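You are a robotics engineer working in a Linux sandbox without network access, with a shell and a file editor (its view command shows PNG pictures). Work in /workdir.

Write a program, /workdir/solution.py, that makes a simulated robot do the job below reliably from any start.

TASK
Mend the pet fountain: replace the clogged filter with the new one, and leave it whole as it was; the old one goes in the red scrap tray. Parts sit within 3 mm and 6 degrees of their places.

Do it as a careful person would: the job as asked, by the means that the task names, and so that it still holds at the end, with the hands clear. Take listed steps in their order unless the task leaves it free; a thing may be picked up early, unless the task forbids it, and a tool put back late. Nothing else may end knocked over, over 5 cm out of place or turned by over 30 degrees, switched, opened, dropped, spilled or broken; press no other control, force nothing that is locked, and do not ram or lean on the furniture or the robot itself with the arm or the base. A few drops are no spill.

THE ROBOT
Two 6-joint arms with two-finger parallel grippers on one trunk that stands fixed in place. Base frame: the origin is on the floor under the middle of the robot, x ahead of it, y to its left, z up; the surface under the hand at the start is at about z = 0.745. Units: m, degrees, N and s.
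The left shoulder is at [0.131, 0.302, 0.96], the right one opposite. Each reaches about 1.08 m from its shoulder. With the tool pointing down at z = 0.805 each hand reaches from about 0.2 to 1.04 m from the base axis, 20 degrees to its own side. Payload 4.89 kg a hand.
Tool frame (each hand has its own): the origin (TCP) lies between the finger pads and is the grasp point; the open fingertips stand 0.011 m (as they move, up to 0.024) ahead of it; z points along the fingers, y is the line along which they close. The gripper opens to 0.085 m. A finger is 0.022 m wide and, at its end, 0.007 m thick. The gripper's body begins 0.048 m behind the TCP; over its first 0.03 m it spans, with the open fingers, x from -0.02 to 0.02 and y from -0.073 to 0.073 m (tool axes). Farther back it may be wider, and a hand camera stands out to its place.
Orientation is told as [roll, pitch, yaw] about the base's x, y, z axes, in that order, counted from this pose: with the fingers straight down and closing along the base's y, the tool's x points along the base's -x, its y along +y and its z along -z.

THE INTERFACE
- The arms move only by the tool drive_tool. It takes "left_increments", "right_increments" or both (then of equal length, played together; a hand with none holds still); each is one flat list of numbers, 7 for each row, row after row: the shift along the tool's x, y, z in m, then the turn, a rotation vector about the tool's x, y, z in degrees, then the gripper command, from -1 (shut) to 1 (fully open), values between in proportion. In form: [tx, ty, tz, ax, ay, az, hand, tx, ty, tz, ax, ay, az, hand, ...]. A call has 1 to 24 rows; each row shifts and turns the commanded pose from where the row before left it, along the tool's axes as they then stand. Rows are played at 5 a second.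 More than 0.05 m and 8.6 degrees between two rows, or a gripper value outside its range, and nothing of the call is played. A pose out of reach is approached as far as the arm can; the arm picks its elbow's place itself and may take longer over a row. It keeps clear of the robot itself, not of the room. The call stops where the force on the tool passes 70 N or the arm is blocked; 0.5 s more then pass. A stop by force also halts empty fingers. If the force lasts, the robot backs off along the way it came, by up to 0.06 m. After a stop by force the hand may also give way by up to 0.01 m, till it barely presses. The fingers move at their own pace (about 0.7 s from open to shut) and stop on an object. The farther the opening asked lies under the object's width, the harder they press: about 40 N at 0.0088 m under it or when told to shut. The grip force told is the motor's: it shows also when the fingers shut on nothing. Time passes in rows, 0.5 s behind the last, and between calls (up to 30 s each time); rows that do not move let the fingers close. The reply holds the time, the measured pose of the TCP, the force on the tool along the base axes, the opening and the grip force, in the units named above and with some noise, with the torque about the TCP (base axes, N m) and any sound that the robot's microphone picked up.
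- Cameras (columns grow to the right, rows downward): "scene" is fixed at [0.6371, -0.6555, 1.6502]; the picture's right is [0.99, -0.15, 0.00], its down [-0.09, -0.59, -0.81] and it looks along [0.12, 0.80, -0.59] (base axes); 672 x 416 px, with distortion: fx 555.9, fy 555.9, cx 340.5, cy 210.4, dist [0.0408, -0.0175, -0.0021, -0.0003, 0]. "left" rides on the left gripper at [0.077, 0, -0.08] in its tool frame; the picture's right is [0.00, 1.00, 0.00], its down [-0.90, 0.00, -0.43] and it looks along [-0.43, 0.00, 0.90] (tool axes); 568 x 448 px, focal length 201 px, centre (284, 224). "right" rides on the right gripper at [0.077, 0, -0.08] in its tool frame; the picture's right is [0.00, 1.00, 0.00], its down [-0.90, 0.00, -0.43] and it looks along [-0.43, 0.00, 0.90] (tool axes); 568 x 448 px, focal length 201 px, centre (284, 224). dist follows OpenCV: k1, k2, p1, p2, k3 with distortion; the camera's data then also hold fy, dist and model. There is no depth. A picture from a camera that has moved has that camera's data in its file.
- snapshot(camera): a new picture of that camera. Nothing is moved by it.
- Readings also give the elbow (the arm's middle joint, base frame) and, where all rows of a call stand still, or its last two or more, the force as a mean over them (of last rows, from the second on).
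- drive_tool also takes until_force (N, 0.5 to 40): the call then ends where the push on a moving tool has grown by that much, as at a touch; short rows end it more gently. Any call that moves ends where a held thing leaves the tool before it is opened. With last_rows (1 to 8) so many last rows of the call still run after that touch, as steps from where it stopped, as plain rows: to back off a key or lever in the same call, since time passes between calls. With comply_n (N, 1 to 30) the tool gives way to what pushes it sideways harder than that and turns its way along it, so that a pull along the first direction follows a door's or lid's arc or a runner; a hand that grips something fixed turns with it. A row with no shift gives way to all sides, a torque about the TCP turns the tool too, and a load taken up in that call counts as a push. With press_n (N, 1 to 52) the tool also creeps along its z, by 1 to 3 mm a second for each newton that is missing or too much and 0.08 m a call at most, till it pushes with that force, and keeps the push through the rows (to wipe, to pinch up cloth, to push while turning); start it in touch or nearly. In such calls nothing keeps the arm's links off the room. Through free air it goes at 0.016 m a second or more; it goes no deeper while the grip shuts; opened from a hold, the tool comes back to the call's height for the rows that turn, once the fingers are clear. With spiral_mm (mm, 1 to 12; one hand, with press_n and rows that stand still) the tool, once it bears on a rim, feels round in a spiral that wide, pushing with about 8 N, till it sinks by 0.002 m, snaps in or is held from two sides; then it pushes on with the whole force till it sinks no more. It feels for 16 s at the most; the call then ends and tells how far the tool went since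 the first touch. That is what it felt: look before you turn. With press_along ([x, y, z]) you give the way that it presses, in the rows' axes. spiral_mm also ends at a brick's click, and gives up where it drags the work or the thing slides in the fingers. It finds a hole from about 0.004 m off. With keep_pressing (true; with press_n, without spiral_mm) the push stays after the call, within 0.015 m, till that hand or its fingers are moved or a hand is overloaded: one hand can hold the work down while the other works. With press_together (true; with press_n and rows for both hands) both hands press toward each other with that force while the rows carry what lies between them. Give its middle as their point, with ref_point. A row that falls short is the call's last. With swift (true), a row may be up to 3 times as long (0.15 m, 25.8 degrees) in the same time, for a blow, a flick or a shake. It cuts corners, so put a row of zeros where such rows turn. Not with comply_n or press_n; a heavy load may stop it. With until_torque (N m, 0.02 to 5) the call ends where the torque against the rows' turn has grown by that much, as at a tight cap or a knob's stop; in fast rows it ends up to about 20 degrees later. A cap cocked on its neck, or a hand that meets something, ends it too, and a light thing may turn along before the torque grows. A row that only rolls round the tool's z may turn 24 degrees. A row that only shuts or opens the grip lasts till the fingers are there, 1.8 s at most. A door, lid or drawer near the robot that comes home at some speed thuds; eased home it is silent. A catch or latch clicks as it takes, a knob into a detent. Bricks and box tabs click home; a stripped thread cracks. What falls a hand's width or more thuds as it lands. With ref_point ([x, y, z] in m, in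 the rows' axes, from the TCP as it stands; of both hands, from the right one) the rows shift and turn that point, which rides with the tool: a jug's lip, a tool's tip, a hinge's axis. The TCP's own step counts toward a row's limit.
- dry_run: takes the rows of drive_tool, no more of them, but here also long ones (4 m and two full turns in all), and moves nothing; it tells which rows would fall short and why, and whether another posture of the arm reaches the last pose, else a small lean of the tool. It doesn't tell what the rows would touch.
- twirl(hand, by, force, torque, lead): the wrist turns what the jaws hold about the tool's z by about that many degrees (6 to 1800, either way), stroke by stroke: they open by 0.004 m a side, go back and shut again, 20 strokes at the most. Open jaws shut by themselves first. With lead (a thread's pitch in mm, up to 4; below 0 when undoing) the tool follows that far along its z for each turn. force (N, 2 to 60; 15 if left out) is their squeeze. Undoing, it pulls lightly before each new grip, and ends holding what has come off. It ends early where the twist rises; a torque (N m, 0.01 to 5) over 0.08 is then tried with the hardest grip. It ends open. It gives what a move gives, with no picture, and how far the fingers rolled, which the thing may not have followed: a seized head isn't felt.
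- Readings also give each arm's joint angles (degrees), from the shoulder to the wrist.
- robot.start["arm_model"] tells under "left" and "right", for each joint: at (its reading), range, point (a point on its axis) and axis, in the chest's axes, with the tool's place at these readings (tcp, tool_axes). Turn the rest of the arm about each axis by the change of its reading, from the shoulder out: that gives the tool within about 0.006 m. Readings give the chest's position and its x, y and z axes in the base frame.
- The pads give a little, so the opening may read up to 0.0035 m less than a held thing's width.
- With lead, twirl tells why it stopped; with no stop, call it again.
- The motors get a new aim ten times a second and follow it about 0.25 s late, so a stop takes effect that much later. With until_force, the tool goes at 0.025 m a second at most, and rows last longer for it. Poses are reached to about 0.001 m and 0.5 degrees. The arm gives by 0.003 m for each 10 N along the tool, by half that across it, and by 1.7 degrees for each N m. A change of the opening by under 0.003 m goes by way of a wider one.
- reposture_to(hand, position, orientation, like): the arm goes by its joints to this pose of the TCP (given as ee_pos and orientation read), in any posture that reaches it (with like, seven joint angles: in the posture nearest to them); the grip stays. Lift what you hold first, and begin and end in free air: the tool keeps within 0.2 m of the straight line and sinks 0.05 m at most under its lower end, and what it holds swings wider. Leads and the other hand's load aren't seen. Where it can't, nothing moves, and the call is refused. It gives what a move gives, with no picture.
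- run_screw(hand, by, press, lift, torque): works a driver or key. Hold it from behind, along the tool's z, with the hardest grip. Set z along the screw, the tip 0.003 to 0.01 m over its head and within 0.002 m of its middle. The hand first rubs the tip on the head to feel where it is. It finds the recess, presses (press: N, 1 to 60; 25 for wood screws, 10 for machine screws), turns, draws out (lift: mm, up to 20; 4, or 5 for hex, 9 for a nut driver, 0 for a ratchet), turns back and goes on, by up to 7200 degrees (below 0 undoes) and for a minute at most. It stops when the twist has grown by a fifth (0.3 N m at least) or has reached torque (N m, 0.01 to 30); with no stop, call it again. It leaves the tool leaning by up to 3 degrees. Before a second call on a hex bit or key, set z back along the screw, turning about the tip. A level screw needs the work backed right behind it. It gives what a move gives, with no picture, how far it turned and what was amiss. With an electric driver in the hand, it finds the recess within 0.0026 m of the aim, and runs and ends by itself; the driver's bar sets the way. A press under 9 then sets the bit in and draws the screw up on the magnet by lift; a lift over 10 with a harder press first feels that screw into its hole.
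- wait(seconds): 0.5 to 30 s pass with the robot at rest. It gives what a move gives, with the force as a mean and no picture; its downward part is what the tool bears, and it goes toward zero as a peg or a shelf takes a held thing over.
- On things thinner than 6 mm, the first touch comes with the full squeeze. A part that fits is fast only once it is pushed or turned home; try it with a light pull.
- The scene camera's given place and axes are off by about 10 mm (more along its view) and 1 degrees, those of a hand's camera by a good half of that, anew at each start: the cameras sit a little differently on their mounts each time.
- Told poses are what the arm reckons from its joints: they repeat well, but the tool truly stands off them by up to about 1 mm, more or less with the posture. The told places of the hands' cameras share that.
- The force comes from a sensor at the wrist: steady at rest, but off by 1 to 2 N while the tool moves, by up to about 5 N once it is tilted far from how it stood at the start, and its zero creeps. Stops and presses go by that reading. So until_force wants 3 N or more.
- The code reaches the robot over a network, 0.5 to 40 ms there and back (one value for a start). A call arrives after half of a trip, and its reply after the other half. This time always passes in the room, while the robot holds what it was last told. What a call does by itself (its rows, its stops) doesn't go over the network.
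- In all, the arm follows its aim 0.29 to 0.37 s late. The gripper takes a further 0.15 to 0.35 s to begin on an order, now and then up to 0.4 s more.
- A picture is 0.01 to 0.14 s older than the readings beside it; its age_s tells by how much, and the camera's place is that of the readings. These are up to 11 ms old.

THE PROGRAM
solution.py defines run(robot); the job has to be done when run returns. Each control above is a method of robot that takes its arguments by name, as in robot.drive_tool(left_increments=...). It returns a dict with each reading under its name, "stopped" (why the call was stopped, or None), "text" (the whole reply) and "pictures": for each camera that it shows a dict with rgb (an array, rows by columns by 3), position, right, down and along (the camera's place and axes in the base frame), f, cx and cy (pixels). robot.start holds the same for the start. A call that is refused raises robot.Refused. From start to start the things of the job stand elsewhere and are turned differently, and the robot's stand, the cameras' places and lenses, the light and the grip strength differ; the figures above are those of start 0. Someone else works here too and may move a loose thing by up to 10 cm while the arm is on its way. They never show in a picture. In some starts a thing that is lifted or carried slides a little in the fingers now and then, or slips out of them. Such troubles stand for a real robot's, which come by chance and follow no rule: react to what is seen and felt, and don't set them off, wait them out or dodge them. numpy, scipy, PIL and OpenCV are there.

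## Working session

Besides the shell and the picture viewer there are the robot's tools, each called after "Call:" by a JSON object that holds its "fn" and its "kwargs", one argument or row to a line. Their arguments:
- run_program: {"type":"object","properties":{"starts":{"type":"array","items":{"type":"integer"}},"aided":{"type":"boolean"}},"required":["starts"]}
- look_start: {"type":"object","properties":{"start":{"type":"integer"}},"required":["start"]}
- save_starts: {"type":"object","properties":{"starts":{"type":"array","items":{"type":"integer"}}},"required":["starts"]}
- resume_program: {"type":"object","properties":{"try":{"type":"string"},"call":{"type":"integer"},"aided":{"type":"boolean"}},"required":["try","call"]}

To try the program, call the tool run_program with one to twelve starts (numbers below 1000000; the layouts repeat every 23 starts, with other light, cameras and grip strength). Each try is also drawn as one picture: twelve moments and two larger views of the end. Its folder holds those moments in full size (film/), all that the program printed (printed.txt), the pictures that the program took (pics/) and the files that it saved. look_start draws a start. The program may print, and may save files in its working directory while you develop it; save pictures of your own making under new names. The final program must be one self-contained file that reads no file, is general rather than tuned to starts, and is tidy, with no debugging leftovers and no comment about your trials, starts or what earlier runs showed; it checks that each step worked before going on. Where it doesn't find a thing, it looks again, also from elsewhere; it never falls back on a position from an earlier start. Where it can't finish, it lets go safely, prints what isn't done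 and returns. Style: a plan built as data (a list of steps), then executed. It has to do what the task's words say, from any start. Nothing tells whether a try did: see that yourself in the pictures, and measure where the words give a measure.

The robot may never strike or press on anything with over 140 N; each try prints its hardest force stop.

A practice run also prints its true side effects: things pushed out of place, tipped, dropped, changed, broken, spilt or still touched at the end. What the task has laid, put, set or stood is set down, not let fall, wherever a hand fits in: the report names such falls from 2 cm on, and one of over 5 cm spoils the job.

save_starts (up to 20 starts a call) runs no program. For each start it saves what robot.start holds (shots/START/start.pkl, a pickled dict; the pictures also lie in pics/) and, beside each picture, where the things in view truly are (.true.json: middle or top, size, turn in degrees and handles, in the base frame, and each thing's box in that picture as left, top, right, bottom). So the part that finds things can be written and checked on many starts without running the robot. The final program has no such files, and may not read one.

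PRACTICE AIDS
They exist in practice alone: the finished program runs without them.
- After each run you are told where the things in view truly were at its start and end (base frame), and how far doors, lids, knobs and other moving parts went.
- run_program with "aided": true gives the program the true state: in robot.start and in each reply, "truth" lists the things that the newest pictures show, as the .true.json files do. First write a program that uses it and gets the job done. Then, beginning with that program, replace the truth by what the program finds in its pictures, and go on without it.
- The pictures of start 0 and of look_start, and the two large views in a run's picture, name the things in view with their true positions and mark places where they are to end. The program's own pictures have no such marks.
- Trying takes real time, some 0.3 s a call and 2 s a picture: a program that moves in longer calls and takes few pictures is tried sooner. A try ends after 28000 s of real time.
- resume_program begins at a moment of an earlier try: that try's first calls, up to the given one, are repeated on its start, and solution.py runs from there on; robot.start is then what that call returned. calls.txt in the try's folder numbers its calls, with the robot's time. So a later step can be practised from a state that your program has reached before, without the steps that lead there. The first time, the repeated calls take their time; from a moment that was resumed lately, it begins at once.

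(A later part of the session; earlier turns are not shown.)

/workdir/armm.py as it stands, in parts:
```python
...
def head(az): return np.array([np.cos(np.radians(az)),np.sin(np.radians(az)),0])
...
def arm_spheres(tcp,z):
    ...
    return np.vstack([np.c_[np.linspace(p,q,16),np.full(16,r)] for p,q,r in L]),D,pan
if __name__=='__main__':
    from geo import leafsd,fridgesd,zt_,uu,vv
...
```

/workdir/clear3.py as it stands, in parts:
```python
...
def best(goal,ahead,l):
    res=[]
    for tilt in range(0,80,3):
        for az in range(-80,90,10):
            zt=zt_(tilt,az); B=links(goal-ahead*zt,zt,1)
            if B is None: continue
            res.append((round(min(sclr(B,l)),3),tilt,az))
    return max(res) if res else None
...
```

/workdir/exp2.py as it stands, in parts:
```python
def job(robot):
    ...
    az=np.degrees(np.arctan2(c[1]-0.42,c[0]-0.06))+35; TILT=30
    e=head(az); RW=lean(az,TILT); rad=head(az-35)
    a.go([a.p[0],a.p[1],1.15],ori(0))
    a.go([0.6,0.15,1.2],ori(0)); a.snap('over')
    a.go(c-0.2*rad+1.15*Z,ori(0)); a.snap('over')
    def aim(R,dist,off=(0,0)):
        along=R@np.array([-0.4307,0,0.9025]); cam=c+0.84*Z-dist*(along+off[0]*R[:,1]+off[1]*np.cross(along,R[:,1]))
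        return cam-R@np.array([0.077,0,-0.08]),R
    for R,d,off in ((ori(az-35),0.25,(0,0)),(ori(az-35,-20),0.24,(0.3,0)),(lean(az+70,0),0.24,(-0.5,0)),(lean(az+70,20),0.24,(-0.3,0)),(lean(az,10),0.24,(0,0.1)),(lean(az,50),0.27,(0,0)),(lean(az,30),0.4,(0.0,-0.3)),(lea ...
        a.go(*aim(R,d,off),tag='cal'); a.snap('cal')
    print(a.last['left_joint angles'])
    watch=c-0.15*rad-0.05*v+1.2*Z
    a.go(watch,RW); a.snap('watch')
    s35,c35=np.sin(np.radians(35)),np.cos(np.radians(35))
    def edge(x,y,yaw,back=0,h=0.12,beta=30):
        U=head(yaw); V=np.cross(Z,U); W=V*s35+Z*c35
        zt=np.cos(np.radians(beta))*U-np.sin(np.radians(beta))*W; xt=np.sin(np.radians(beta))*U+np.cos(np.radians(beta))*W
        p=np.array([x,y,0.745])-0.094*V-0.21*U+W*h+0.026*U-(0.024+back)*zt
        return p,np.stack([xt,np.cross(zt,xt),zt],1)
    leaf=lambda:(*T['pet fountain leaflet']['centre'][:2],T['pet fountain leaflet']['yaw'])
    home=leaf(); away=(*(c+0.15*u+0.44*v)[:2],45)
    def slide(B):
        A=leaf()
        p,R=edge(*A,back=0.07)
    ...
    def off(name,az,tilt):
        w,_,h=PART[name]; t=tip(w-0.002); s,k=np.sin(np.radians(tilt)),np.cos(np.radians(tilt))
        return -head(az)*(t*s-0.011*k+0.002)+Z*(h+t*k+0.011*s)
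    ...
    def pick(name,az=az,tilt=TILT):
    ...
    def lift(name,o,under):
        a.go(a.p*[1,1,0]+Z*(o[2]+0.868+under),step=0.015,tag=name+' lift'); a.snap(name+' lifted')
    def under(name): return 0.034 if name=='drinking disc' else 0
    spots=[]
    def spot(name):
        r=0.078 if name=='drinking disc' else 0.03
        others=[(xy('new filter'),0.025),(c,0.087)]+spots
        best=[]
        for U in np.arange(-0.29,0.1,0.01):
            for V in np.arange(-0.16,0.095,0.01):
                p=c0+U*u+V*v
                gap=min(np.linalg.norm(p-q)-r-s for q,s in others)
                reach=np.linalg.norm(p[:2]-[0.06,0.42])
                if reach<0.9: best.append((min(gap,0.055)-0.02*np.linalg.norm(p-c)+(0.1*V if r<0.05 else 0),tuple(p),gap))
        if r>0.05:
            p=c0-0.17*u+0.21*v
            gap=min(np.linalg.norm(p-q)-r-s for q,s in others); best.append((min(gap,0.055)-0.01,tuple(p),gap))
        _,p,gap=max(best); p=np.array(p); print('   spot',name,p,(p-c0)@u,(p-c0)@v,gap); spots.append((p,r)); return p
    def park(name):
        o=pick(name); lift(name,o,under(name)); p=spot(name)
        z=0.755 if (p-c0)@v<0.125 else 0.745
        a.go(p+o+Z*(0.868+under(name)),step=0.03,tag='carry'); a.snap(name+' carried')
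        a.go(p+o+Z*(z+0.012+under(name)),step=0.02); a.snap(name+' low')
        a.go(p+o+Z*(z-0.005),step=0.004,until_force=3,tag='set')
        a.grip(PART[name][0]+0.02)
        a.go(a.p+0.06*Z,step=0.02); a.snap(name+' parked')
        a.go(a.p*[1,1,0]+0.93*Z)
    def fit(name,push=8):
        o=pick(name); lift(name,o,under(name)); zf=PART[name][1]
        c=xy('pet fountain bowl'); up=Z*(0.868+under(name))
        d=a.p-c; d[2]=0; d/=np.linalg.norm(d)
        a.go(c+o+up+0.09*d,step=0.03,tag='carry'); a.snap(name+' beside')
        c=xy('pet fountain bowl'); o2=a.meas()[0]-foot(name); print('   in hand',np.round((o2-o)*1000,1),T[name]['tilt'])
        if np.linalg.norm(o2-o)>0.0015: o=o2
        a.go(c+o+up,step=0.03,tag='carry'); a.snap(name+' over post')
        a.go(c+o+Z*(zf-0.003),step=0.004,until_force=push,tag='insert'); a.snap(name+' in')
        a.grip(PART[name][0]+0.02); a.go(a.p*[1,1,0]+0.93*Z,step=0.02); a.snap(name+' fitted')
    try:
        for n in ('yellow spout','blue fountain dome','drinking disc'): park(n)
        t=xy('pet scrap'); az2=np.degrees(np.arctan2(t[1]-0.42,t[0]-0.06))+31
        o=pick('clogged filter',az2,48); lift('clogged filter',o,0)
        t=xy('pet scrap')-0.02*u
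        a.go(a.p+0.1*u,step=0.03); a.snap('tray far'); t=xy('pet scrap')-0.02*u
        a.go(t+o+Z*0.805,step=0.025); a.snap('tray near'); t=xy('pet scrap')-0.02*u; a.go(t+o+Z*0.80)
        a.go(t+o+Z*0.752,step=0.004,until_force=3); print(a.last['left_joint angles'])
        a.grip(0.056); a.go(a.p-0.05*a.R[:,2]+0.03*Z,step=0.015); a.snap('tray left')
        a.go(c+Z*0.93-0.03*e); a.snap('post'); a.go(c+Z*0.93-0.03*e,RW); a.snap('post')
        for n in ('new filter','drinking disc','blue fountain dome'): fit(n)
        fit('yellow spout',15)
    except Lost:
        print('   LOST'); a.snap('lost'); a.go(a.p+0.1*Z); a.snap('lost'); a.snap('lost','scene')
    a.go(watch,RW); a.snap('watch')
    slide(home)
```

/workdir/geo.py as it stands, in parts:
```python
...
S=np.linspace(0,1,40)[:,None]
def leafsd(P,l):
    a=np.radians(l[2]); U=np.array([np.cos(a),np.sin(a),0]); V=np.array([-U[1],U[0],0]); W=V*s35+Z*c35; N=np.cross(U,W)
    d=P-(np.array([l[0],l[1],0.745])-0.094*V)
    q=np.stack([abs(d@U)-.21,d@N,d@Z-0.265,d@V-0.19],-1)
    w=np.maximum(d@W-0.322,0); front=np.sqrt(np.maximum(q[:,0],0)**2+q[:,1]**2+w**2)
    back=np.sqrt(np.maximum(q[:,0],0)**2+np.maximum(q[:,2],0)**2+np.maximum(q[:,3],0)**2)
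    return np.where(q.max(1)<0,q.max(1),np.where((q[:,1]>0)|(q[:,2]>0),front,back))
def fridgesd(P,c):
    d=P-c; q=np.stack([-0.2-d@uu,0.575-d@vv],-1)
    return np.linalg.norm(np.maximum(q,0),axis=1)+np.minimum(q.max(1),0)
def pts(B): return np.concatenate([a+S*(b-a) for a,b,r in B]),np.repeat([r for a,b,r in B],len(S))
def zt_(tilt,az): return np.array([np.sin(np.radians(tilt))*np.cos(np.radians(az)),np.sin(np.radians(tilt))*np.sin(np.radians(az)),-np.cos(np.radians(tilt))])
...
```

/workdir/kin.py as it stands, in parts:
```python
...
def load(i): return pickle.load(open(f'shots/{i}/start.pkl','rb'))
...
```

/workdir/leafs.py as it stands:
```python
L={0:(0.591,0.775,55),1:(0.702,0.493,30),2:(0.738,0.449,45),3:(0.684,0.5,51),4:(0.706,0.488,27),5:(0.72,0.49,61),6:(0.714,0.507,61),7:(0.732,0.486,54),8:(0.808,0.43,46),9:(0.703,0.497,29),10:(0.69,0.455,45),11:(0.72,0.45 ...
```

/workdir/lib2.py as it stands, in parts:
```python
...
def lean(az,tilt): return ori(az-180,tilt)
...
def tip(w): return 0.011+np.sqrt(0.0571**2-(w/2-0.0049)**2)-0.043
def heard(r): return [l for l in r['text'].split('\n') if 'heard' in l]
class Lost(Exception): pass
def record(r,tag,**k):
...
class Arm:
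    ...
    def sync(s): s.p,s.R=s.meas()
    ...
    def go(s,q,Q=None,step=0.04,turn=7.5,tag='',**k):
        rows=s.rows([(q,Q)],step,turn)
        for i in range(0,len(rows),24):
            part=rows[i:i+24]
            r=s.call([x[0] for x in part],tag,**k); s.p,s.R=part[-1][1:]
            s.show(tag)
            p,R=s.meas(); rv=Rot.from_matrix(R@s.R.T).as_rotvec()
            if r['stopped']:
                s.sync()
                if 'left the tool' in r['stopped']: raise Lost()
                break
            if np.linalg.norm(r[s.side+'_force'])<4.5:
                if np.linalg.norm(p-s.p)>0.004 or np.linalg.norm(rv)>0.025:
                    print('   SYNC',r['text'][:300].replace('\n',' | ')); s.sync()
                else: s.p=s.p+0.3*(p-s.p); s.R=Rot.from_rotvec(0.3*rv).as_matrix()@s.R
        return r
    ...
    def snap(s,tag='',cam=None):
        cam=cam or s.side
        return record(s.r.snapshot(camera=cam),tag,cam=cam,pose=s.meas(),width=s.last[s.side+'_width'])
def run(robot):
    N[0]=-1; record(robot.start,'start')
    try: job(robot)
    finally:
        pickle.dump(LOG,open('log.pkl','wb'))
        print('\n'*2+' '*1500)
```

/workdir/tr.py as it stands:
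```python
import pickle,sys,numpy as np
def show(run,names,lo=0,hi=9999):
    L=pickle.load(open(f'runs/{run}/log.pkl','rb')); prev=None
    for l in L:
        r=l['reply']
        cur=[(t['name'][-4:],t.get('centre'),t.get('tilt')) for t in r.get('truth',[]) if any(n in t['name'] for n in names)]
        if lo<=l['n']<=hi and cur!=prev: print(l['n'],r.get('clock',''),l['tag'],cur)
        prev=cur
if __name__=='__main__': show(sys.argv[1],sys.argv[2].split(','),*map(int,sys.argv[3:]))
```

```bash
cd /workdir && python3 - <<'E'
s=open('lib2.py').read()
s=s.replace("def heard(r): return [l for l in r['text'].split('\\n') if 'heard' in l]","def heard(r): return ['!'+l[:150] for l in r['text'].split('\\n') if not l.startswith(('left_','right_','chest','clock','hardest','left joints','right joints','truth','stopped'))]")
s=s.replace("print('   SYNC',r['text'][:300].replace('\\n',' | ')); s.sync()","print('   SYNC'); s.sync()")
s=s.replace("' '*1500","' '*1600")
open('lib2.py','w').write(s)
s=open('exp2.py').read()
s=s.replace("(lean(az+70,0),0.24,(-0.5,0)),(lean(az+70,20),0.24,(-0.3,0))","(lean(az+70,0),0.24,(0.35,0)),(lean(az+40,25),0.22,(0.1,0))")
s=s.replace("def under(name): return 0.034 if name=='drinking disc' else 0","""def under(name): return 0.034 if name=='drinking disc' else 0
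    def cage_at(p):
        T.pop('filter cage',None); a.snap('cage check'); a.snap('scene','scene')
        return 'filter cage' in T and np.linalg.norm(xy('filter cage')-p)<0.02 and T['filter cage']['centre'][2]<0.8""")
s=s.replace("        for n in ('yellow spout','blue fountain dome','drinking disc'): park(n)\n        t=xy('pet scrap'); az2=np.degrees(np.arctan2(t[1]-0.42,t[0]-0.06))+31\n        o=pick('clogged filter',az2,48); lift('clogged filter',o,0)",
"""        for n in ('yellow spout','blue fountain dome','drinking disc'): park(n)
        a.go(c+Z*0.95,RW); apart=cage_at(xy('pet fountain bowl'))
        if apart: print('   CAGE STAYED'); park('filter cage'); a.go(c+Z*0.95,RW); a.snap('post')
        res=[]
        for tilt in range(30,60,3):
            for az2 in range(0,60,3):
                S,D,pan=arm_spheres(xy('pet scrap')-0.02*u+off('clogged filter',az2,tilt)+0.759*Z,lean(az2,tilt)[:,2])
                if S is None or az2<pan+10: continue
                P,r=S[:,:3],S[:,3]; h=np.linalg.norm((P-c)[:,:2],axis=1)
                res.append((min((np.hypot(np.maximum(h-0.087,0),np.maximum(P[:,2]-0.817,0))-r).min(),(leafsd(P,leaf())-r).min(),(fridgesd(P,c0)-r).min(),4*(0.817-D),0.05)-0.0002*tilt,az2,tilt))
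        print('   tray',max(res)); _,az2,tilt=max(res)
        o=pick('clogged filter',az2,tilt); lift('clogged filter',o,0)""")
s=s.replace("        for n in ('new filter','drinking disc','blue fountain dome'): fit(n)","""        fit('new filter')
        if not apart:
            p=xy('drinking disc'); o=pick('drinking disc'); a.go(a.p+0.1*Z,step=0.015)
            if cage_at(p):
                print('   CAGE LEFT'); apart=True; park('drinking disc',o)
            else: fit('drinking disc',8,o)
        if apart: fit('filter cage'); fit('drinking disc')
        fit('blue fountain dome')""")
s=s.replace("    def park(name):\n        o=pick(name); lift","    def park(name,o=None):\n        o=pick(name) if o is None else o; lift")
s=s.replace("    def fit(name,push=8):\n        o=pick(name); lift","    def fit(name,push=8,o=None):\n        o=pick(name) if o is None else o; lift")
s=s.replace("if reach<0.9:","if reach<0.9 and (r<0.05 or (U>-0.27 and -0.13<V<0.06)):")
s=s.replace("p=c0-0.17*u+0.21*v\n            gap=min(np.linalg.norm(p-q)-r-s for q,s in others); best.append((min(gap,0.055)-0.01,tuple(p),gap))","for U in (-0.17,-0.1,-0.03):\n                p=c0+U*u+0.225*v\n                gap=min(np.linalg.norm(p-q)-r-s for q,s in others); best.append((min(gap,0.055)-0.01,tuple(p),gap))")
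s=s.replace("a.go(a.p*[1,1,0]+0.93*Z)\n","a.go(a.p*[1,1,0]+0.93*Z); a.snap(name+' parked high')\n")
open('exp2.py','w').write(s)
a=open('armm.py').read().split("if __name__")[0]
g=open('geo.py').read(); g=g[g.index('def leafsd'):g.index('def pts(B)')]
open('aux2.py','w').write(a+"s35,c35=np.sin(np.radians(35)),np.cos(np.radians(35))\nuu=head(45); vv=head(135)\n"+g)
E
cat lib2.py aux2.py exp2.py > solution.py && python3 -c "import solution" && cat > ev.sh <<'E'
for d in runs/$1*; do echo "== $d"; grep -h "MOVED\|LOST\|CAGE\|SYNC\|Error\|!\|blocked\|left the" $d/printed.txt | grep -v "heard: pop\|heard: snap" | sed 's/err \[.*\] F/F/' | cut -c1-200; grep -h "in hand" $d/printed.txt | tr -s ' ' | tr '\n' ';' ; echo; done
E
```

```text
(no output)
```

Call:
{"fn": "run_program", "kwargs": {
  "starts": [0,1,2,4,5,6,7,9],
  "aided": true
}}

```text
start 0: the program ran to its end; ended at 309 s after 296 calls; force stops 0; side effects: none; picture: runs/017_start0/film.png
truly, at the start (base frame, m): new filter middle [0.508, 0.173, 0.754], turned -21.0 degrees; drinking disc middle [0.742, 0.446, 0.815], turned 45.0 degrees; blue fountain dome middle [0.742, 0.446, 0.837], turned 45.0 degrees; yellow spout middle [0.742, 0.446, 0.86], turned 45.0 degrees; pet scrap top [0.944, 0.626, 0.759], turned 45.0 degrees; pet fountain leaflet middle [0.591, 0.775, 0.878], turned 55.0 degrees; pet fountain bowl middle [0.742, 0.446, 0.807], turned 45.0 degrees; grey pet board middle [0.767, 0.421, 0.75], turned 45.0 degrees
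truly, at the end (base frame, m): drinking disc middle [0.742, 0.447, 0.815], turned 46.0 degrees; blue fountain dome middle [0.741, 0.446, 0.837], turned 45.0 degrees; yellow spout middle [0.742, 0.446, 0.86], turned 46.0 degrees; clogged filter middle [0.929, 0.612, 0.768], turned 45.0 degrees; pet scrap top [0.944, 0.626, 0.759], turned 45.0 degrees; pet fountain bowl middle [0.742, 0.446, 0.807], turned 45.0 degrees
3] w 0.0 29.3  !right hand out of reach, approached as far as the arm can: row 1 (row 1: joint 3 at its end (1 is at the shoulder); short by 0.011 m and 2.0 degrees)
   SYNC
289  300.3 r slide [0.4176, 0.5444, 0.8795] err [-70.9 -52.4  26.4] [ -4.6   9.5 -11.7] F [0.3, 1.5, -1.2] w 0.0 29.8  !right hand out of reach, approached as far as the arm can: row 1 (row 1: joint 3 at its end (1 is at the shoulder); short by 0.008 m and 1.0 degrees)
   SYNC
291  301.9 r  grip 0.0500 [0.4176, 0.5444, 0.8796] err [0.  0.  0.1] [-0.  -0.   0.1] F [0.5, 0.9, -1.2] w 0.0503 0.1 
292  303.2 r  [0.4374, 0.5583, 0.8819] err [ 0.1 -0.3  0.1] [-0.3  0.1 -0.1] F [0.8, 0.7, -0.9] w 0.0503 0.0 
294  306.7 r  [0.4507, 0.0504, 0.9703] err [0.7 0.4 0.3] [ 0.2 -0.2  0.3] F [0.2, 0.1, -0.2] w 0.0503 0.0 
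295  309.2 r  [0.4511, -0.2993, 1.0507] err [1.1 0.7 0.7] [ 0.1 -0.1  0.2] F [0.4, -0.5, -0.4] w 0.0503 0.0

start 1: the program ran to its end; ended at 243 s after 244 calls; force stops 0; side effects: none; picture: runs/017_start1/film.png
truly, at the start (base frame, m): new filter middle [0.717, 0.046, 0.764], turned 49.0 degrees; drinking disc middle [0.884, 0.234, 0.815], turned 45.0 degrees; blue fountain dome middle [0.884, 0.234, 0.837], turned 45.0 degrees; yellow spout middle [0.884, 0.234, 0.86], turned 45.0 degrees; pet scrap top [1.085, 0.414, 0.759], turned 45.0 degrees
truly, at the end (base frame, m): drinking disc middle [0.884, 0.234, 0.815], turned 45.0 degrees; blue fountain dome middle [0.884, 0.233, 0.837], turned 45.0 degrees; yellow spout middle [0.884, 0.234, 0.86], turned 45.0 degrees; clogged filter middle [1.072, 0.4, 0.768], turned 44.0 degrees; pet scrap top [1.085, 0.414, 0.759], turned 45.0 degrees; pet fountain bowl middle [0.884, 0.234, 0.807], turned 45.0 degrees
r  grip 0.0000 [0.5401, 0.5013, 0.8558] err [-0.  -0.6  2.4] [ 1.4  0.6 -0.2] F [-2.1, -2.4, 5.4] w 0.0046 32.4 
235  231.3 r slide [0.5365, 0.4613, 0.8547] err [-0.7  2.2  1.6] [1.5 0.3 0.2] F [-3.3, 3.5, 5.5] w 0.0046 32.8 
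236  232.8 r slide [0.534, 0.4178, 0.8551] err [-1.   1.3  2. ] [1.6 0.3 0.4] F [-2.2, 3.9, 7.3] w 0.0046 33.0 
237  234.3 r slide [0.5333, 0.3763, 0.8548] err [-0.5  1.5  1.7] [1.6 0.3 0.5] F [-2.6, 1.0, 6.0] w 0.0046 33.2 
239  237.0 r  grip 0.0500 [0.5329, 0.3765, 0.8552] err [-0.9  1.7  2.1] [2.6 0.6 0.2] F [-2.3, -0.3, 0.7] w 0.05 0.0 
240  238.5 r  [0.4723, 0.3625, 0.8816] err [ 1.   0.7 -0.2] [ 0.1 -0.   0.3] F [-2.4, -0.9, 0.3] w 0.05 0.0 
242  241.0 r  [0.4498, 0.0501, 0.9696] err [-0.2  0.1 -0.4] [ 0.2 -0.2 -0.1] F [-0.1, 0.1, -0.2] w 0.05 0.1 
243  243.4 r  [0.4503, -0.2995, 1.0497] err [ 0.3  0.5 -0.3] [ 0.4 -0.2  0.2] F [-0.7, 0.9, -0.4] w 0.05 0.0

start 2: the program ran to its end; ended at 154 s after 150 calls; force stops 0; side effects: none; picture: runs/017_start2/film.png
truly, at the start (base frame, m): new filter middle [0.695, 0.111, 0.764], turned 45.0 degrees; drinking disc middle [0.884, 0.233, 0.815], turned 45.0 degrees; blue fountain dome middle [0.884, 0.233, 0.837], turned 45.0 degrees; yellow spout middle [0.884, 0.233, 0.86], turned 45.0 degrees; pet scrap top [1.085, 0.414, 0.759], turned 45.0 degrees
truly, at the end (base frame, m): new filter middle [0.695, 0.111, 0.764], turned 45.0 degrees; drinking disc middle [0.737, 0.285, 0.794], turned 84.0 degrees; blue fountain dome middle [0.798, 0.077, 0.766], turned 44.0 degrees; yellow spout middle [0.731, 0.195, 0.763], turned 46.0 degrees; clogged filter middle [1.005, 0.345, 0.764], turned 34.0 degrees; pet scrap top [1.085, 0.414, 0.759], turned 45.0 degrees; pet fountain bowl middle [0.884, 0.233, 0.807], turned 45.0 degrees; pet fountain leaflet middle [0.73, 0.47, 0.878], turned 46.0 degrees
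2 r  grip 0.0000 [0.5272, 0.5013, 0.8604] err [0.2 0.2 3.1] [ 0.7  0.3 -0.1] F [2.5, -4.2, 5.6] w 0.0049 18.9 
141  141.4 r slide [0.5574, 0.4353, 0.8602] err [-1.3  1.3  7.1] [1.4 0.  0.5] F [-0.3, 4.0, 12.2] w 0.0049 19.3 
142  143.4 r slide [0.581, 0.3643, 0.8601] err [-1.4  1.7  7. ] [1.2 0.1 0.4] F [0.8, 5.0, 11.8] w 0.0049 19.6 
143  145.5 r slide [0.6035, 0.2942, 0.8601] err [-2.6  2.9  7. ] [1.5 0.3 1.1] F [-2.5, 6.5, 12.2] w 0.0049 19.5 
145  147.5 r  grip 0.0500 [0.6035, 0.294, 0.8599] err [-2.6  2.7  6.8] [1.3 0.2 1. ] F [2.7, -1.2, 1.8] w 0.0504 0.1 
146  149.0 r  [0.5499, 0.2619, 0.8828] err [ 0.8 -0.7  1. ] [-0.2 -0.2 -0. ] F [3.1, -1.8, 1.9] w 0.0504 0.0 
148  151.5 r  [0.4504, 0.0499, 0.9716] err [ 0.4 -0.1  1.6] [ 0.  -0.1  0.2] F [0.2, 0.2, -0.5] w 0.0504 0.1 
149  153.9 r  [0.4513, -0.2998, 1.0507] err [1.3 0.2 0.7] [ 0.4 -0.2  0.2] F [0.3, -0.6, 0.0] w 0.0504 0.0

start 4: the program ran to its end; ended at 194 s after 195 calls; force stops 0; side effects: none; picture: runs/017_start4/film.png
truly, at the start (base frame, m): new filter middle [0.701, 0.063, 0.764], turned 31.0 degrees; drinking disc middle [0.884, 0.234, 0.815], turned 45.0 degrees; blue fountain dome middle [0.884, 0.234, 0.837], turned 45.0 degrees; yellow spout middle [0.884, 0.234, 0.86], turned 45.0 degrees; pet scrap top [1.085, 0.414, 0.759], turned 45.0 degrees
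truly, at the end (base frame, m): filter cage middle [0.721, 0.331, 0.762], turned 46.0 degrees; new filter middle [0.884, 0.234, 0.791], turned 32.0 degrees; drinking disc middle [0.72, 0.34, 0.79], turned 33.0 degrees; blue fountain dome middle [0.821, 0.071, 0.766], turned 45.0 degrees; yellow spout middle [0.714, 0.191, 0.763], turned 45.0 degrees; clogged filter middle [1.073, 0.399, 0.768], turned 44.0 degrees; pet scrap top [1.085, 0.414, 0.759], turned 45.0 degrees; pet fountain bowl middle [0.883, 0.234, 0.807], turned 45.0 degrees
.1] w 0.004 41.2 
188  184.9 r slide [0.5294, 0.3785, 0.8564] err [-2.4 -0.2  3.3] [2.3 0.8 0.8] F [-1.9, 3.0, 5.7] w 0.004 41.7 
190  187.6 r  grip 0.0500 [0.5294, 0.3782, 0.8573] err [-2.4 -0.5  4.2] [3.4 1.3 0.3] F [-0.9, 0.2, 0.1] w 0.0495 0.1  !right hand out of reach, approached as far as the arm can: row 1 (row 1: the arm can't take that pose from this posture; short by 0.0 m and 4.0 degree
191  189.0 r  [0.4679, 0.365, 0.8838] err [-0.8 -4.1  2. ] [3.5 1.2 0.4] F [-0.8, -0.3, 0.4] w 0.0495 0.0 
   SYNC
193  189.9 r  [0.4691, 0.341, 0.8907] err [ 19.1 291.  -79.3] [ 16.3 -59.3  -6.4] F [-1.4, 0.2, 0.4] w 0.0495 0.2  !right hand out of reach, approached as far as the arm can: row 1 (row 1: joint 6 at its end (1 is at the shoulder); short by 0.011 m and 3.0 degrees)
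   SYNC
194  194.0 r  [0.4528, -0.2996, 1.0505] err [2.8 0.4 0.5] [0.1 0.1 0.3] F [-0.2, -0.1, -0.5] w 0.0495 0.0

start 5: the program ran to its end; ended at 242 s after 244 calls; force stops 0; side effects: none; picture: runs/017_start5/film.png
truly, at the start (base frame, m): new filter middle [0.778, -0.073, 0.764], turned -173.0 degrees; drinking disc middle [0.884, 0.234, 0.815], turned 45.0 degrees; blue fountain dome middle [0.884, 0.234, 0.837], turned 45.0 degrees; yellow spout middle [0.884, 0.234, 0.86], turned 45.0 degrees; pet scrap top [1.085, 0.414, 0.759], turned 45.0 degrees
truly, at the end (base frame, m): drinking disc middle [0.884, 0.234, 0.815], turned 45.0 degrees; blue fountain dome middle [0.884, 0.233, 0.837], turned 45.0 degrees; yellow spout middle [0.884, 0.234, 0.86], turned 45.0 degrees; clogged filter middle [1.071, 0.4, 0.768], turned 45.0 degrees; pet scrap top [1.085, 0.414, 0.759], turned 45.0 degrees; pet fountain bowl middle [0.884, 0.234, 0.807], turned 45.0 degrees
.5007, 0.8562] err [ 0.1 -1.1  3.2] [ 1.6  0.6 -0.2] F [0.9, -1.3, 4.0] w 0.004 37.2 
235  229.1 r slide [0.5711, 0.4351, 0.8553] err [-0.3  1.   2.2] [2.  0.8 0.1] F [-0.9, 2.0, 2.7] w 0.004 37.7 
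   SYNC
236  231.1 r slide [0.6026, 0.3674, 0.8554] err [-1.   0.2  2.3] [-0.2 -0.1 -0. ] F [-0.5, 1.8, 3.4] w 0.0052 38.7 
237  233.3 r slide [0.6359, 0.3018, 0.8564] err [-0.8 -0.2  3.3] [-0.3 -0.1 -0.2] F [-0.7, 2.3, 1.0] w 0.0048 38.6 
239  234.7 r  grip 0.0500 [0.6367, 0.3009, 0.8554] err [ 0.2 -1.1  1.3] [-1.7 -0.8 -0.2] F [-0.3, -0.8, -0.9] w 0.0504 0.1 
240  236.2 r  [0.5898, 0.2587, 0.8833] err [ 0.  -0.   1.5] [-1.7 -0.9 -0.3] F [-0.3, -0.6, -1.2] w 0.0504 0.1 
   SYNC
242  239.0 r  [0.4503, 0.0496, 0.971] err [ 0.3 -0.4  1. ] [0.1 0.  0.1] F [-0.7, 0.1, 0.4] w 0.0504 0.1 
243  241.4 r  [0.4517, -0.3004, 1.0509] err [ 1.7 -0.4  0.9] [0.2 0.1 0.1] F [-0.2, -0.4, 0.2] w 0.0504 0.1

start 6: the program ran to its end; ended at 283 s after 292 calls; force stops 0; side effects: none; picture: runs/017_start6/film.png
truly, at the start (base frame, m): new filter middle [0.766, 0.063, 0.764], turned 59.0 degrees; drinking disc middle [0.884, 0.234, 0.815], turned 45.0 degrees; blue fountain dome middle [0.884, 0.234, 0.837], turned 45.0 degrees; yellow spout middle [0.884, 0.234, 0.86], turned 45.0 degrees; pet scrap top [1.085, 0.414, 0.759], turned 45.0 degrees
truly, at the end (base frame, m): drinking disc middle [0.885, 0.234, 0.815], turned 44.0 degrees; blue fountain dome middle [0.884, 0.234, 0.837], turned 43.0 degrees; yellow spout middle [0.884, 0.234, 0.86], turned 45.0 degrees; clogged filter middle [1.07, 0.4, 0.768], turned 45.0 degrees; pet scrap top [1.085, 0.414, 0.759], turned 45.0 degrees; pet fountain bowl middle [0.884, 0.234, 0.807], turned 45.0 degrees
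 grip 0.0000 [0.5317, 0.5016, 0.8579] err [0.7 0.6 3.2] [ 1.   0.4 -0.2] F [-0.3, -0.2, 3.8] w 0.0049 26.4 
283  271.1 r slide [0.5651, 0.4435, 0.8577] err [-1.7  2.4  4.6] [1.5 0.6 0.3] F [-3.5, 6.6, 5.6] w 0.0043 26.2 
284  272.9 r slide [0.5974, 0.3803, 0.8578] err [-0.8  1.2  4.7] [1.4 0.5 0.4] F [-1.9, 5.8, 7.2] w 0.0043 26.5 
285  274.8 r slide [0.6296, 0.3203, 0.8577] err [-1.1  1.3  4.6] [1.3 0.6 0.2] F [-3.9, 5.8, 7.2] w 0.0043 25.8 
287  276.6 r  grip 0.0500 [0.6298, 0.3199, 0.8574] err [-0.9  0.9  4.3] [1.2 0.5 0.4] F [-1.2, 2.8, -1.0] w 0.0504 0.0 
288  278.0 r  [0.5843, 0.2763, 0.8816] err [ 0.5  0.6 -0.2] [ 0.3  0.2 -0.1] F [-0.8, 3.6, -0.7] w 0.0504 0.1 
290  280.8 r  [0.4507, 0.0498, 0.9691] err [ 0.7 -0.2 -0.9] [ 0.2 -0.3 -0. ] F [0.2, 0.4, -0.5] w 0.0504 0.0 
291  283.2 r  [0.451, -0.3002, 1.0489] err [ 1.  -0.2 -1.1] [ 0.3 -0.1 -0. ] F [0.4, 0.0, 0.7] w 0.0504 0.0

start 7: the program ran to its end; ended at 145 s after 146 calls; force stops 0; side effects: none; picture: runs/017_start7/film.png
truly, at the start (base frame, m): new filter middle [0.703, 0.042, 0.764], turned 131.0 degrees; drinking disc middle [0.884, 0.233, 0.815], turned 45.0 degrees; blue fountain dome middle [0.884, 0.233, 0.837], turned 45.0 degrees; yellow spout middle [0.884, 0.233, 0.86], turned 45.0 degrees; pet scrap top [1.085, 0.414, 0.759], turned 45.0 degrees
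truly, at the end (base frame, m): new filter middle [0.703, 0.042, 0.764], turned 131.0 degrees; drinking disc middle [0.757, 0.32, 0.797], turned 65.0 degrees; blue fountain dome middle [0.615, 0.092, 0.766], turned 44.0 degrees; yellow spout middle [0.714, 0.19, 0.763], turned 45.0 degrees; clogged filter middle [0.884, 0.233, 0.791], turned 37.0 degrees; pet scrap top [1.085, 0.414, 0.759], turned 45.0 degrees; pet fountain bowl middle [0.884, 0.233, 0.807], turned 45.0 degrees
36  130.9 r  grip 0.0000 [0.5333, 0.5019, 0.8584] err [0.9 1.3 3.7] [ 1.3  0.8 -0. ] F [-0.1, -3.6, 7.8] w 0.0044 33.1 
137  132.8 r slide [0.565, 0.4407, 0.8582] err [-1.1  2.2  5.1] [1.5 0.6 0.4] F [-2.0, 4.3, 10.3] w 0.0044 33.7 
138  134.6 r slide [0.5954, 0.3756, 0.858] err [-0.6  1.9  4.9] [1.3 0.9 0.4] F [-2.9, 3.5, 9.4] w 0.0044 33.9 
139  136.4 r slide [0.626, 0.312, 0.8582] err [-0.4  2.4  5.1] [1.3 1.  0.5] F [-1.6, 6.0, 9.0] w 0.0044 34.3 
141  138.3 r  grip 0.0500 [0.626, 0.3117, 0.8583] err [-0.4  2.1  5.2] [1.2 0.8 0.3] F [-0.3, 0.0, 2.6] w 0.0503 0.0 
142  139.7 r  [0.5756, 0.273, 0.8827] err [1.  0.7 0.9] [-0.1  0.1  0.3] F [0.8, -0.5, 2.8] w 0.0503 0.1 
144  142.3 r  [0.4505, 0.0496, 0.9708] err [ 0.5 -0.4  0.8] [-0.1 -0.4  0.2] F [0.7, 0.7, 0.2] w 0.0503 0.1 
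145  144.8 r  [0.451, -0.3001, 1.0502] err [ 1.  -0.1  0.2] [0.1 0.  0.1] F [-0.1, 0.0, -0.2] w 0.0503 0.0

start 9: the program ran to its end; ended at 243 s after 244 calls; force stops 0; side effects: none; picture: runs/017_start9/film.png
truly, at the start (base frame, m): new filter middle [0.766, 0.021, 0.764], turned 34.0 degrees; drinking disc middle [0.884, 0.234, 0.815], turned 45.0 degrees; blue fountain dome middle [0.884, 0.234, 0.837], turned 45.0 degrees; yellow spout middle [0.884, 0.234, 0.86], turned 45.0 degrees; pet scrap top [1.085, 0.414, 0.759], turned 45.0 degrees; pet fountain leaflet middle [0.703, 0.497, 0.878], turned 29.0 degrees
truly, at the end (base frame, m): drinking disc middle [0.884, 0.234, 0.815], turned 45.0 degrees; blue fountain dome middle [0.883, 0.234, 0.837], turned 45.0 degrees; yellow spout middle [0.883, 0.234, 0.86], turned 44.0 degrees; clogged filter middle [1.07, 0.401, 0.768], turned 45.0 degrees; pet scrap top [1.084, 0.415, 0.759], turned 45.0 degrees; pet fountain bowl middle [0.883, 0.234, 0.807], turned 45.0 degrees
9 40.7 
237  233.4 r slide [0.5309, 0.3841, 0.8602] err [-1.9  2.4  7.1] [1.9 0.7 0.3] F [1.8, 6.4, 11.9] w 0.0043 40.4 
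239  236.0 r  grip 0.0500 [0.5305, 0.3839, 0.8614] err [-2.3  2.2  8.3] [ 3.4  1.4 -0.1] F [0.7, -0.6, -3.8] w 0.0499 0.0  !right hand out of reach, approached as far as the arm can: row 1 (row 1: the arm can't take that pose from this posture; short by 0.0 m and 4.0 degree
240  237.5 r  [0.4699, 0.3687, 0.8827] err [-0.1 -1.2  0.9] [3.1 1.2 0.2] F [1.0, -0.2, -4.0] w 0.0499 0.0 
   SYNC
242  238.6 r  [0.4695, 0.3201, 0.8957] err [ 19.5 270.1 -74.3] [ 15.7 -54.3  -4.1] F [0.6, 0.4, -3.6] w 0.0499 0.0  !right hand out of reach, approached as far as the arm can: row 2 (row 2: joint 6 at its end (1 is at the shoulder); short by 0.024 m and 6.0 degrees)
   SYNC
243  242.5 r  [0.4497, -0.2992, 1.0503] err [-0.3  0.8  0.3] [ 0.4 -0.1 -0.1] F [0.2, 0.1, 0.0] w 0.0499 0.0
```

```bash
cd /workdir && sed -i 's/| cut -c1-200; grep/| grep -v "SYNC\\| r " | cut -c1-170; grep/' ev.sh && bash ev.sh 017
```

```text
== runs/017_start0
   MOVED new filter [0.508 0.173 0.745] [0.517 0.12  0.745]
   MOVED new filter [0.517 0.12  0.745] [0.523 0.088 0.745]
   CAGE LEFT
 in hand [-0.3 -0.3 -0.2] 0; in hand [0.4 0.5 0.1] 0; in hand [ 0.6 -0.7 0.3] 0; in hand [ 0.7 -0.2 -0. ] 0; in hand [ 0.5 -0.5 -0.3] 0;
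== runs/017_start1
 in hand [0. 0.3 0.5] 0; in hand [-1.1 -0.2 0.6] 0; in hand [ 0.8 1. -0.3] 0; in hand [ 0.6 -0. 0.9] 2;
== runs/017_start2
125  123.6 l  [1.0664, 0.3983, 0.8332] F [1.1, 0.5, 1.2] w 0.0364 0.1 stopped in row 7 (left hand): the held thing left the tool; the commanded pose i
   LOST

== runs/017_start4
   CAGE LEFT
170  165.3 l drinking disc lift [0.7002, 0.3693, 0.9126] F [1.7, -0.3, 0.2] w 0.0227 0.0 stopped in row 2 (left hand): the held thing left the tool; the commanded pose i
   LOST
 in hand [-0.8 0. 0.3] 0;
== runs/017_start5
 in hand [0.2 0.1 0.4] 0; in hand [-0.2 0.2 -0.2] 0; in hand [-0.3 0.5 0.2] 0; in hand [0.4 0.2 0.3] 0;
== runs/017_start6
   CAGE LEFT
   MOVED blue fountain dome [0.629 0.107 0.755] [0.677 0.033 0.755]
 in hand [ 0. -0.8 0.5] 0; in hand [-0.7 -0.2 0.3] 0; in hand [-0.2 -0.1 1. ] 0; in hand [-0. 0.1 0.1] 0; in hand [ 0.5 0.2 -0.2] 1;
== runs/017_start7
121  116.3 l clogged filter lift [0.8807, 0.2315, 0.8863] F [1.4, -0.5, 0.6] w 0.0364 0.0 stopped in row 6 (left hand): the held thing left the tool; the commanded pose i
   LOST

== runs/017_start9
 in hand [1.1 0.2 0.8] 0; in hand [-0.1 0.1 0.1] 0; in hand [ 0.3 -0.4 0.1] 0; in hand [-0.4 -0.6 0.7] 3;
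```

```bash
cd /workdir && echo S2; python3 tr.py 017_start2 clogged,disc 95 130; echo S7; python3 tr.py 017_start7 clogged,disc 95 125; echo S4; python3 tr.py 017_start4 cage,disc 96 175; echo S0; python3 tr.py 017_start0 new 0 175;  echo S6; python3 tr.py 017_start6 dome 80 250
```

```text
S2
97 98.5 drinking disc lift [('disc', [0.884, 0.233, 0.913], 0)]
98  drinking disc lifted [('disc', [0.884, 0.233, 0.913], 0), ('lter', [0.884, 0.233, 0.791], 0)]
99 100.8 carry [('disc', [0.704, 0.371, 0.913], 0), ('lter', [0.884, 0.233, 0.791], 0)]
101 102.7  [('disc', [0.704, 0.37, 0.803], 0), ('lter', [0.884, 0.233, 0.791], 0)]
102  drinking disc low [('disc', [0.704, 0.37, 0.802], 0), ('lter', [0.884, 0.233, 0.791], 0)]
103 104.3 set [('disc', [0.704, 0.37, 0.79], 0), ('lter', [0.884, 0.233, 0.791], 0)]
104 105.5  grip [('disc', [0.704, 0.371, 0.79], 0), ('lter', [0.884, 0.233, 0.791], 0)]
119 117.9 clogged filter grip [('disc', [0.704, 0.371, 0.79], 0), ('lter', [0.884, 0.232, 0.791], 0)]
121 119.8 clogged filter lift [('disc', [0.704, 0.371, 0.79], 0), ('lter', [0.884, 0.233, 0.877], 0)]
123 121.2  [('disc', [0.704, 0.371, 0.79], 0), ('lter', [0.955, 0.303, 0.877], 1)]
125 123.6  [('disc', [0.704, 0.371, 0.79], 0), ('lter', [1.005, 0.345, 0.764], 0)]
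S7
97 96.9 drinking disc lift [('disc', [0.884, 0.233, 0.913], 0)]
98  drinking disc lifted [('disc', [0.884, 0.233, 0.913], 0), ('lter', [0.884, 0.233, 0.791], 0)]
99 99.2 carry [('disc', [0.704, 0.372, 0.912], 0), ('lter', [0.884, 0.233, 0.791], 0)]
101 101.0  [('disc', [0.704, 0.371, 0.801], 0), ('lter', [0.884, 0.233, 0.791], 0)]
103 102.6 set [('disc', [0.704, 0.371, 0.79], 0), ('lter', [0.884, 0.233, 0.791], 0)]
S4
97 96.5 drinking disc lift [('disc', [0.884, 0.234, 0.912], 0)]
99 98.9 carry [('disc', [0.703, 0.37, 0.913], 0)]
101 100.8  [('disc', [0.704, 0.371, 0.803], 0)]
103 102.5 set [('disc', [0.704, 0.371, 0.79], 0)]
165 162.3 drinking disc grip [('disc', [0.704, 0.37, 0.79], 0)]
167 164.4  [('disc', [0.702, 0.388, 0.79], 0)]
168  cage check [('cage', [0.703, 0.376, 0.762], 0), ('disc', [0.702, 0.388, 0.79], 0)]
S0
0 0.0 start [('lter', [0.508, 0.173, 0.754], 0)]
140 139.1 new filter [('lter', [0.516, 0.126, 0.754], 0)]
141  new filter pick 0.05 [('lter', [0.517, 0.12, 0.754], 0)]
142 140.4  [('lter', [0.523, 0.088, 0.754], 0)]
154 153.0 new filter lift [('lter', [0.523, 0.088, 0.876], 0)]
156 155.9 carry [('lter', [0.696, 0.369, 0.876], 0)]
158 157.5 carry [('lter', [0.743, 0.446, 0.876], 0)]
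160 162.9 insert [('lter', [0.743, 0.446, 0.791], 0)]
S6
81 79.8 set [('dome', [0.629, 0.107, 0.767], 1)]
82 81.2  grip [('dome', [0.629, 0.107, 0.766], 0)]
232 220.6 blue fountain dome [('dome', [0.677, 0.033, 0.766], 0)]
240 230.1 blue fountain dome lift [('dome', [0.678, 0.033, 0.879], 0)]
242 232.1 carry [('dome', [0.819, 0.172, 0.88], 0)]
244 233.3 carry [('dome', [0.885, 0.234, 0.879], 0)]
246 236.4 insert [('dome', [0.885, 0.234, 0.837], 0)]
248 238.0  grip [('dome', [0.884, 0.234, 0.837], 0)]
```

```bash
cd /workdir && grep -A5 "^165 " runs/017_start4/printed.txt | cut -c1-210; cat > hold.py <<'E'
import pickle,sys,glob,numpy as np
for run in sorted(glob.glob(f'runs/{sys.argv[1]}*')):
    L=pickle.load(open(run+'/log.pkl','rb')); held=None; out=[]
    for l in L:
        r=l['reply']
        if l.get('side')!='left': continue
        p=np.array(r['left_ee_pos'])
        if r['left_finger_force']>15 or (held and r['stopped'] and 'left the' in r['stopped']):
            T={t['name']:t for t in r['truth'] if 'centre' in t}
            if held is None:
                n=min((k for k in T if k in l['tag']),key=lambda k:np.linalg.norm(T[k]['centre']-p),default=None)
                if n is None: continue
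                held=(n,T[n]['centre']-p,r['clock']); worst=0
            n,o,t0=held
            if n in T:
                d=(T[n]['centre']-p-o)*1000; k=max(np.linalg.norm(d),T[n]['tilt']*0.7)
                if k>2.2 and k>worst+1: worst=k; out.append('  %d %s +%.1fs %s d=%s tilt %d w %.4f F%.0f'%(l['n'],n,r['clock']-t0,l['tag'][-8:],d.round(0),T[n]['tilt'],r['left_width'],r['left_finger_force']))
        else: held=None
    print(run); print('\n'.join(out))
E
python3 hold.py 01[07]
```

```text
165  162.3 l drinking disc grip 0.0230 [0.7002, 0.3693, 0.8103] err [ 0.3  0.1 -0.8] [-0.1  0.   0. ] F [1.3, -0.2, 0.6] w 0.0315 36.0 
167  164.4 l  [0.6999, 0.3687, 0.9112] err [ 0.  -0.5  0.1] [-0.1  0.   0. ] F [1.4, -0.5, 0.6] w 0.0227 0.0 
   CAGE LEFT
170  165.3 l drinking disc lift [0.7002, 0.3693, 0.9126] err [  0.3   0.2 -21.9] [-0.1  0.1  0. ] F [1.7, -0.3, 0.2] w 0.0227 0.0 stopped in row 2 (left hand): the held thing left the tool; the commanded pose i
   LOST
172  166.7 l  [0.6992, 0.3694, 1.0131] err [-1.   0.1  0.5] [ 0.  -0.1 -0. ] F [0.9, 0.3, 0.8] w 0.0227 0.1 
runs/010_start3

runs/010_start8

runs/017_start0

runs/017_start1

runs/017_start2
  125 clogged filter +5.7s  d=[-64. -54. -51.] tilt 0 w 0.0364 F0
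runs/017_start4

runs/017_start5

runs/017_start6

runs/017_start7
  121 clogged filter +2.0s ter lift d=[ -0.  -0. -76.] tilt 0 w 0.0364 F0
runs/017_start9
```

```bash
cd /workdir && cat > ds.py <<'E'
import pickle,glob,numpy as np,cv2,os
def shots(run,cam='left'):
    out=[]
    for l in pickle.load(open(run+'/log.pkl','rb')):
        if l.get('cam')==cam:
            p=dict(l['reply']['pictures'][cam]); p.update(n=l['n'],tag=l['tag'],file='%s/pics/%03d_%s.png'%(run,l['n'],cam),truth={t['name']:t for t in l['reply'].get('truth',[])},pose=l['pose'],width=l['width'],run=run)
            out.append(p)
    return out
def rgb(p): return cv2.imread(p['file'])[:,:,::-1].copy()
def sheet(items,out,cols,scale=1,crop=None):
    ims=[]
    for it in items:
        im,lab=(rgb(it),it['run'][-3:]+' %d '%it['n']+it['tag']) if isinstance(it,dict) else it
        if crop: im=im[crop[1]:crop[3],crop[0]:crop[2]]
        im=cv2.resize(im,None,fx=scale,fy=scale,interpolation=cv2.INTER_AREA if scale<1 else cv2.INTER_CUBIC).copy()
        cv2.putText(im,lab,(3,12),0,0.42,(255,0,255),1); ims.append(im)
    while len(ims)%cols: ims.append(np.zeros_like(ims[0]))
    cv2.imwrite(out,np.vstack([np.hstack(ims[i:i+cols]) for i in range(0,len(ims),cols)])[:,:,::-1])
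E
python3 - <<'E'
from ds import *
S=shots('runs/017_start6')
print([(s['n'],s['tag']) for s in S][:16])
sheet(S[:12],'my/m.png',4,0.7)
E
```

```text
[(3, 'over'), (5, 'over'), (7, 'cal'), (9, 'cal'), (11, 'cal'), (13, 'cal'), (15, 'cal'), (17, 'cal'), (19, 'cal'), (21, 'cal'), (23, 'watch'), (27, 'leaf pre'), (36, 'leaf slid'), (42, 'leaf done'), (46, 'yellow spout pick 0.13'), (48, 'yellow spout pick 0.05')][ WARN:0@0.030] global loadsave.cpp:275 findDecoder imread_('runs/017_start6/pics/007_left.png'): can't open/read file: check file path/integrity
Traceback (most recent call last):
  File "<stdin>", line 4, in <module>
  File "/workdir/ds.py", line 13, in sheet
    im,lab=(rgb(it),it['run'][-3:]+' %d '%it['n']+it['tag']) if isinstance(it,dict) else it
            ~~~^^^^
  File "/workdir/ds.py", line 9, in rgb
    def rgb(p): return cv2.imread(p['file'])[:,:,::-1].copy()
                       ~~~~~~~~~~~~~~~~~~~~~^^^^^^^^^^
TypeError: 'NoneType' object is not subscriptable
```

View /workdir/my/m.png

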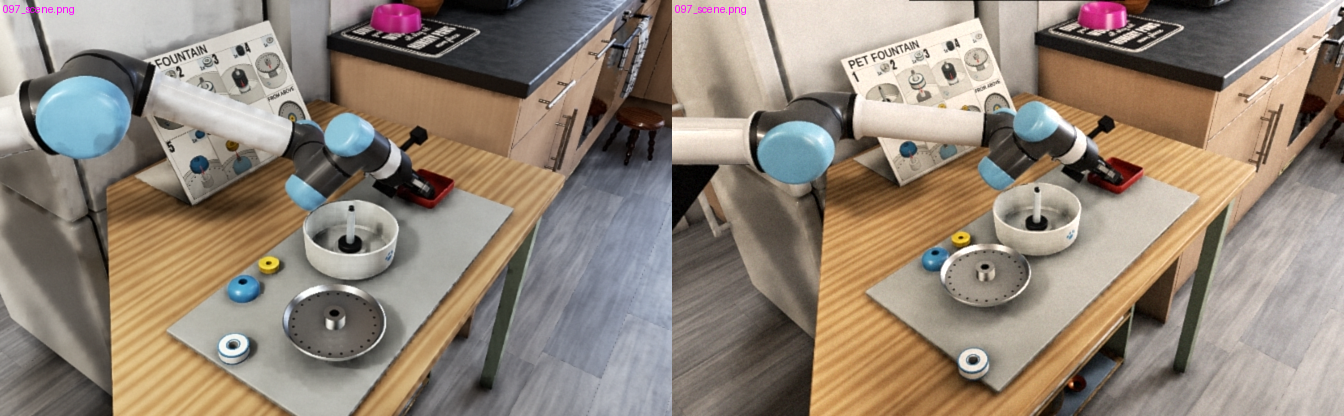

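```bash
cd /workdir && ls runs/017_start6/pics | grep png | tr '\n' ' '; echo; ls runs/017_start6; python3 - <<'E'
from ds import *
for r in sorted(glob.glob('runs/01[07]*')):
    S=shots(r); print(r,len(S),sum(os.path.exists(s['file']) for s in S),len(glob.glob(r+'/pics/*.png')))
E
```

```text
000_left.png 000_right.png 000_scene.png 003_left.png 005_left.png 008_left.png 010_left.png 012_left.png 015_left.png 017_left.png 019_left.png 022_left.png 024_left.png 026_left.png 031_left.png 034_right.png 036_right.png 042_left.png 046_right.png 050_left.png 051_scene.png 054_left.png 056_left.png 059_left.png 061_left.png 063_left.png 065_left.png 068_left.png 072_left.png 075_left.png 076_scene.png 079_left.png 081_left.png 084_left.png 086_left.png 088_left.png 091_left.png 093_left.png 098_left.png 100_left.png 101_scene.png 104_left.png 106_left.png 109_left.png 111_left.png 113_left.png 116_left.png 118_left.png 123_left.png 125_left.png 127_left.png 128_scene.png 129_scene.png 131_left.png 133_left.png 135_left.png 138_left.png 140_left.png 142_left.png 144_left.png 150_left.png 153_left.png 155_left.png 156_scene.png 159_left.png 161_left.png 163_left.png 166_left.png 168_left.png 170_left.png 172_left.png 175_left.png 178_left.png 179_scene.png 182_left.png 184_left.png 186_left.png 188_left.png 191_left.png 192_scene.png 194_left.png 196_left.png 198_left.png 203_left.png 205_left.png 206_scene.png 209_left.png 211_left.png 213_left.png 215_left.png 218_left.png 220_left.png 222_left.png 226_left.png 229_left.png 230_scene.png 233_left.png 235_left.png 237_left.png 239_left.png 241_left.png 244_left.png 246_left.png 249_left.png 253_left.png 254_scene.png 257_left.png 259_left.png 261_left.png 265_left.png 268_left.png 270_left.png 272_left.png 274_left.png 276_left.png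 279_left.png 280_scene.png 283_left.png 285_left.png 287_left.png 289_left.png 291_left.png 293_left.png 295_left.png 298_left.png 301_left.png 303_left.png 307_left.png 309_right.png 312_right.png 317_left.png 320_right.png 324_left.png 
calls.txt
film
film.png
log.pkl
pics
printed.txt
solution.py
runs/010_start3 88 36 105
runs/010_start8 38 14 48
runs/017_start0 113 37 134
runs/017_start1 93 30 112
runs/017_start2 54 18 69
runs/017_start4 72 22 90
runs/017_start5 93 30 112
runs/017_start6 112 38 133
runs/017_start7 52 21 67
runs/017_start9 93 31 112
```

```bash
cd /workdir && python3 - <<'E'
s=open('ds.py').read()
s=s.replace("    out=[]\n    for l in pickle","    out=[]; files=[f for f in sorted(glob.glob(run+'/pics/*_%s.png'%cam)) if '/000_' not in f]\n    for l in pickle").replace("file='%s/pics/%03d_%s.png'%(run,l['n'],cam)","file=files[len(out)]")
open('ds.py','w').write(s)
E
python3 - <<'E'
from ds import *
S=shots('runs/017_start6')
sheet(S[:12],'my/m.png',4,0.7)
E
```

```text
(no output)
```

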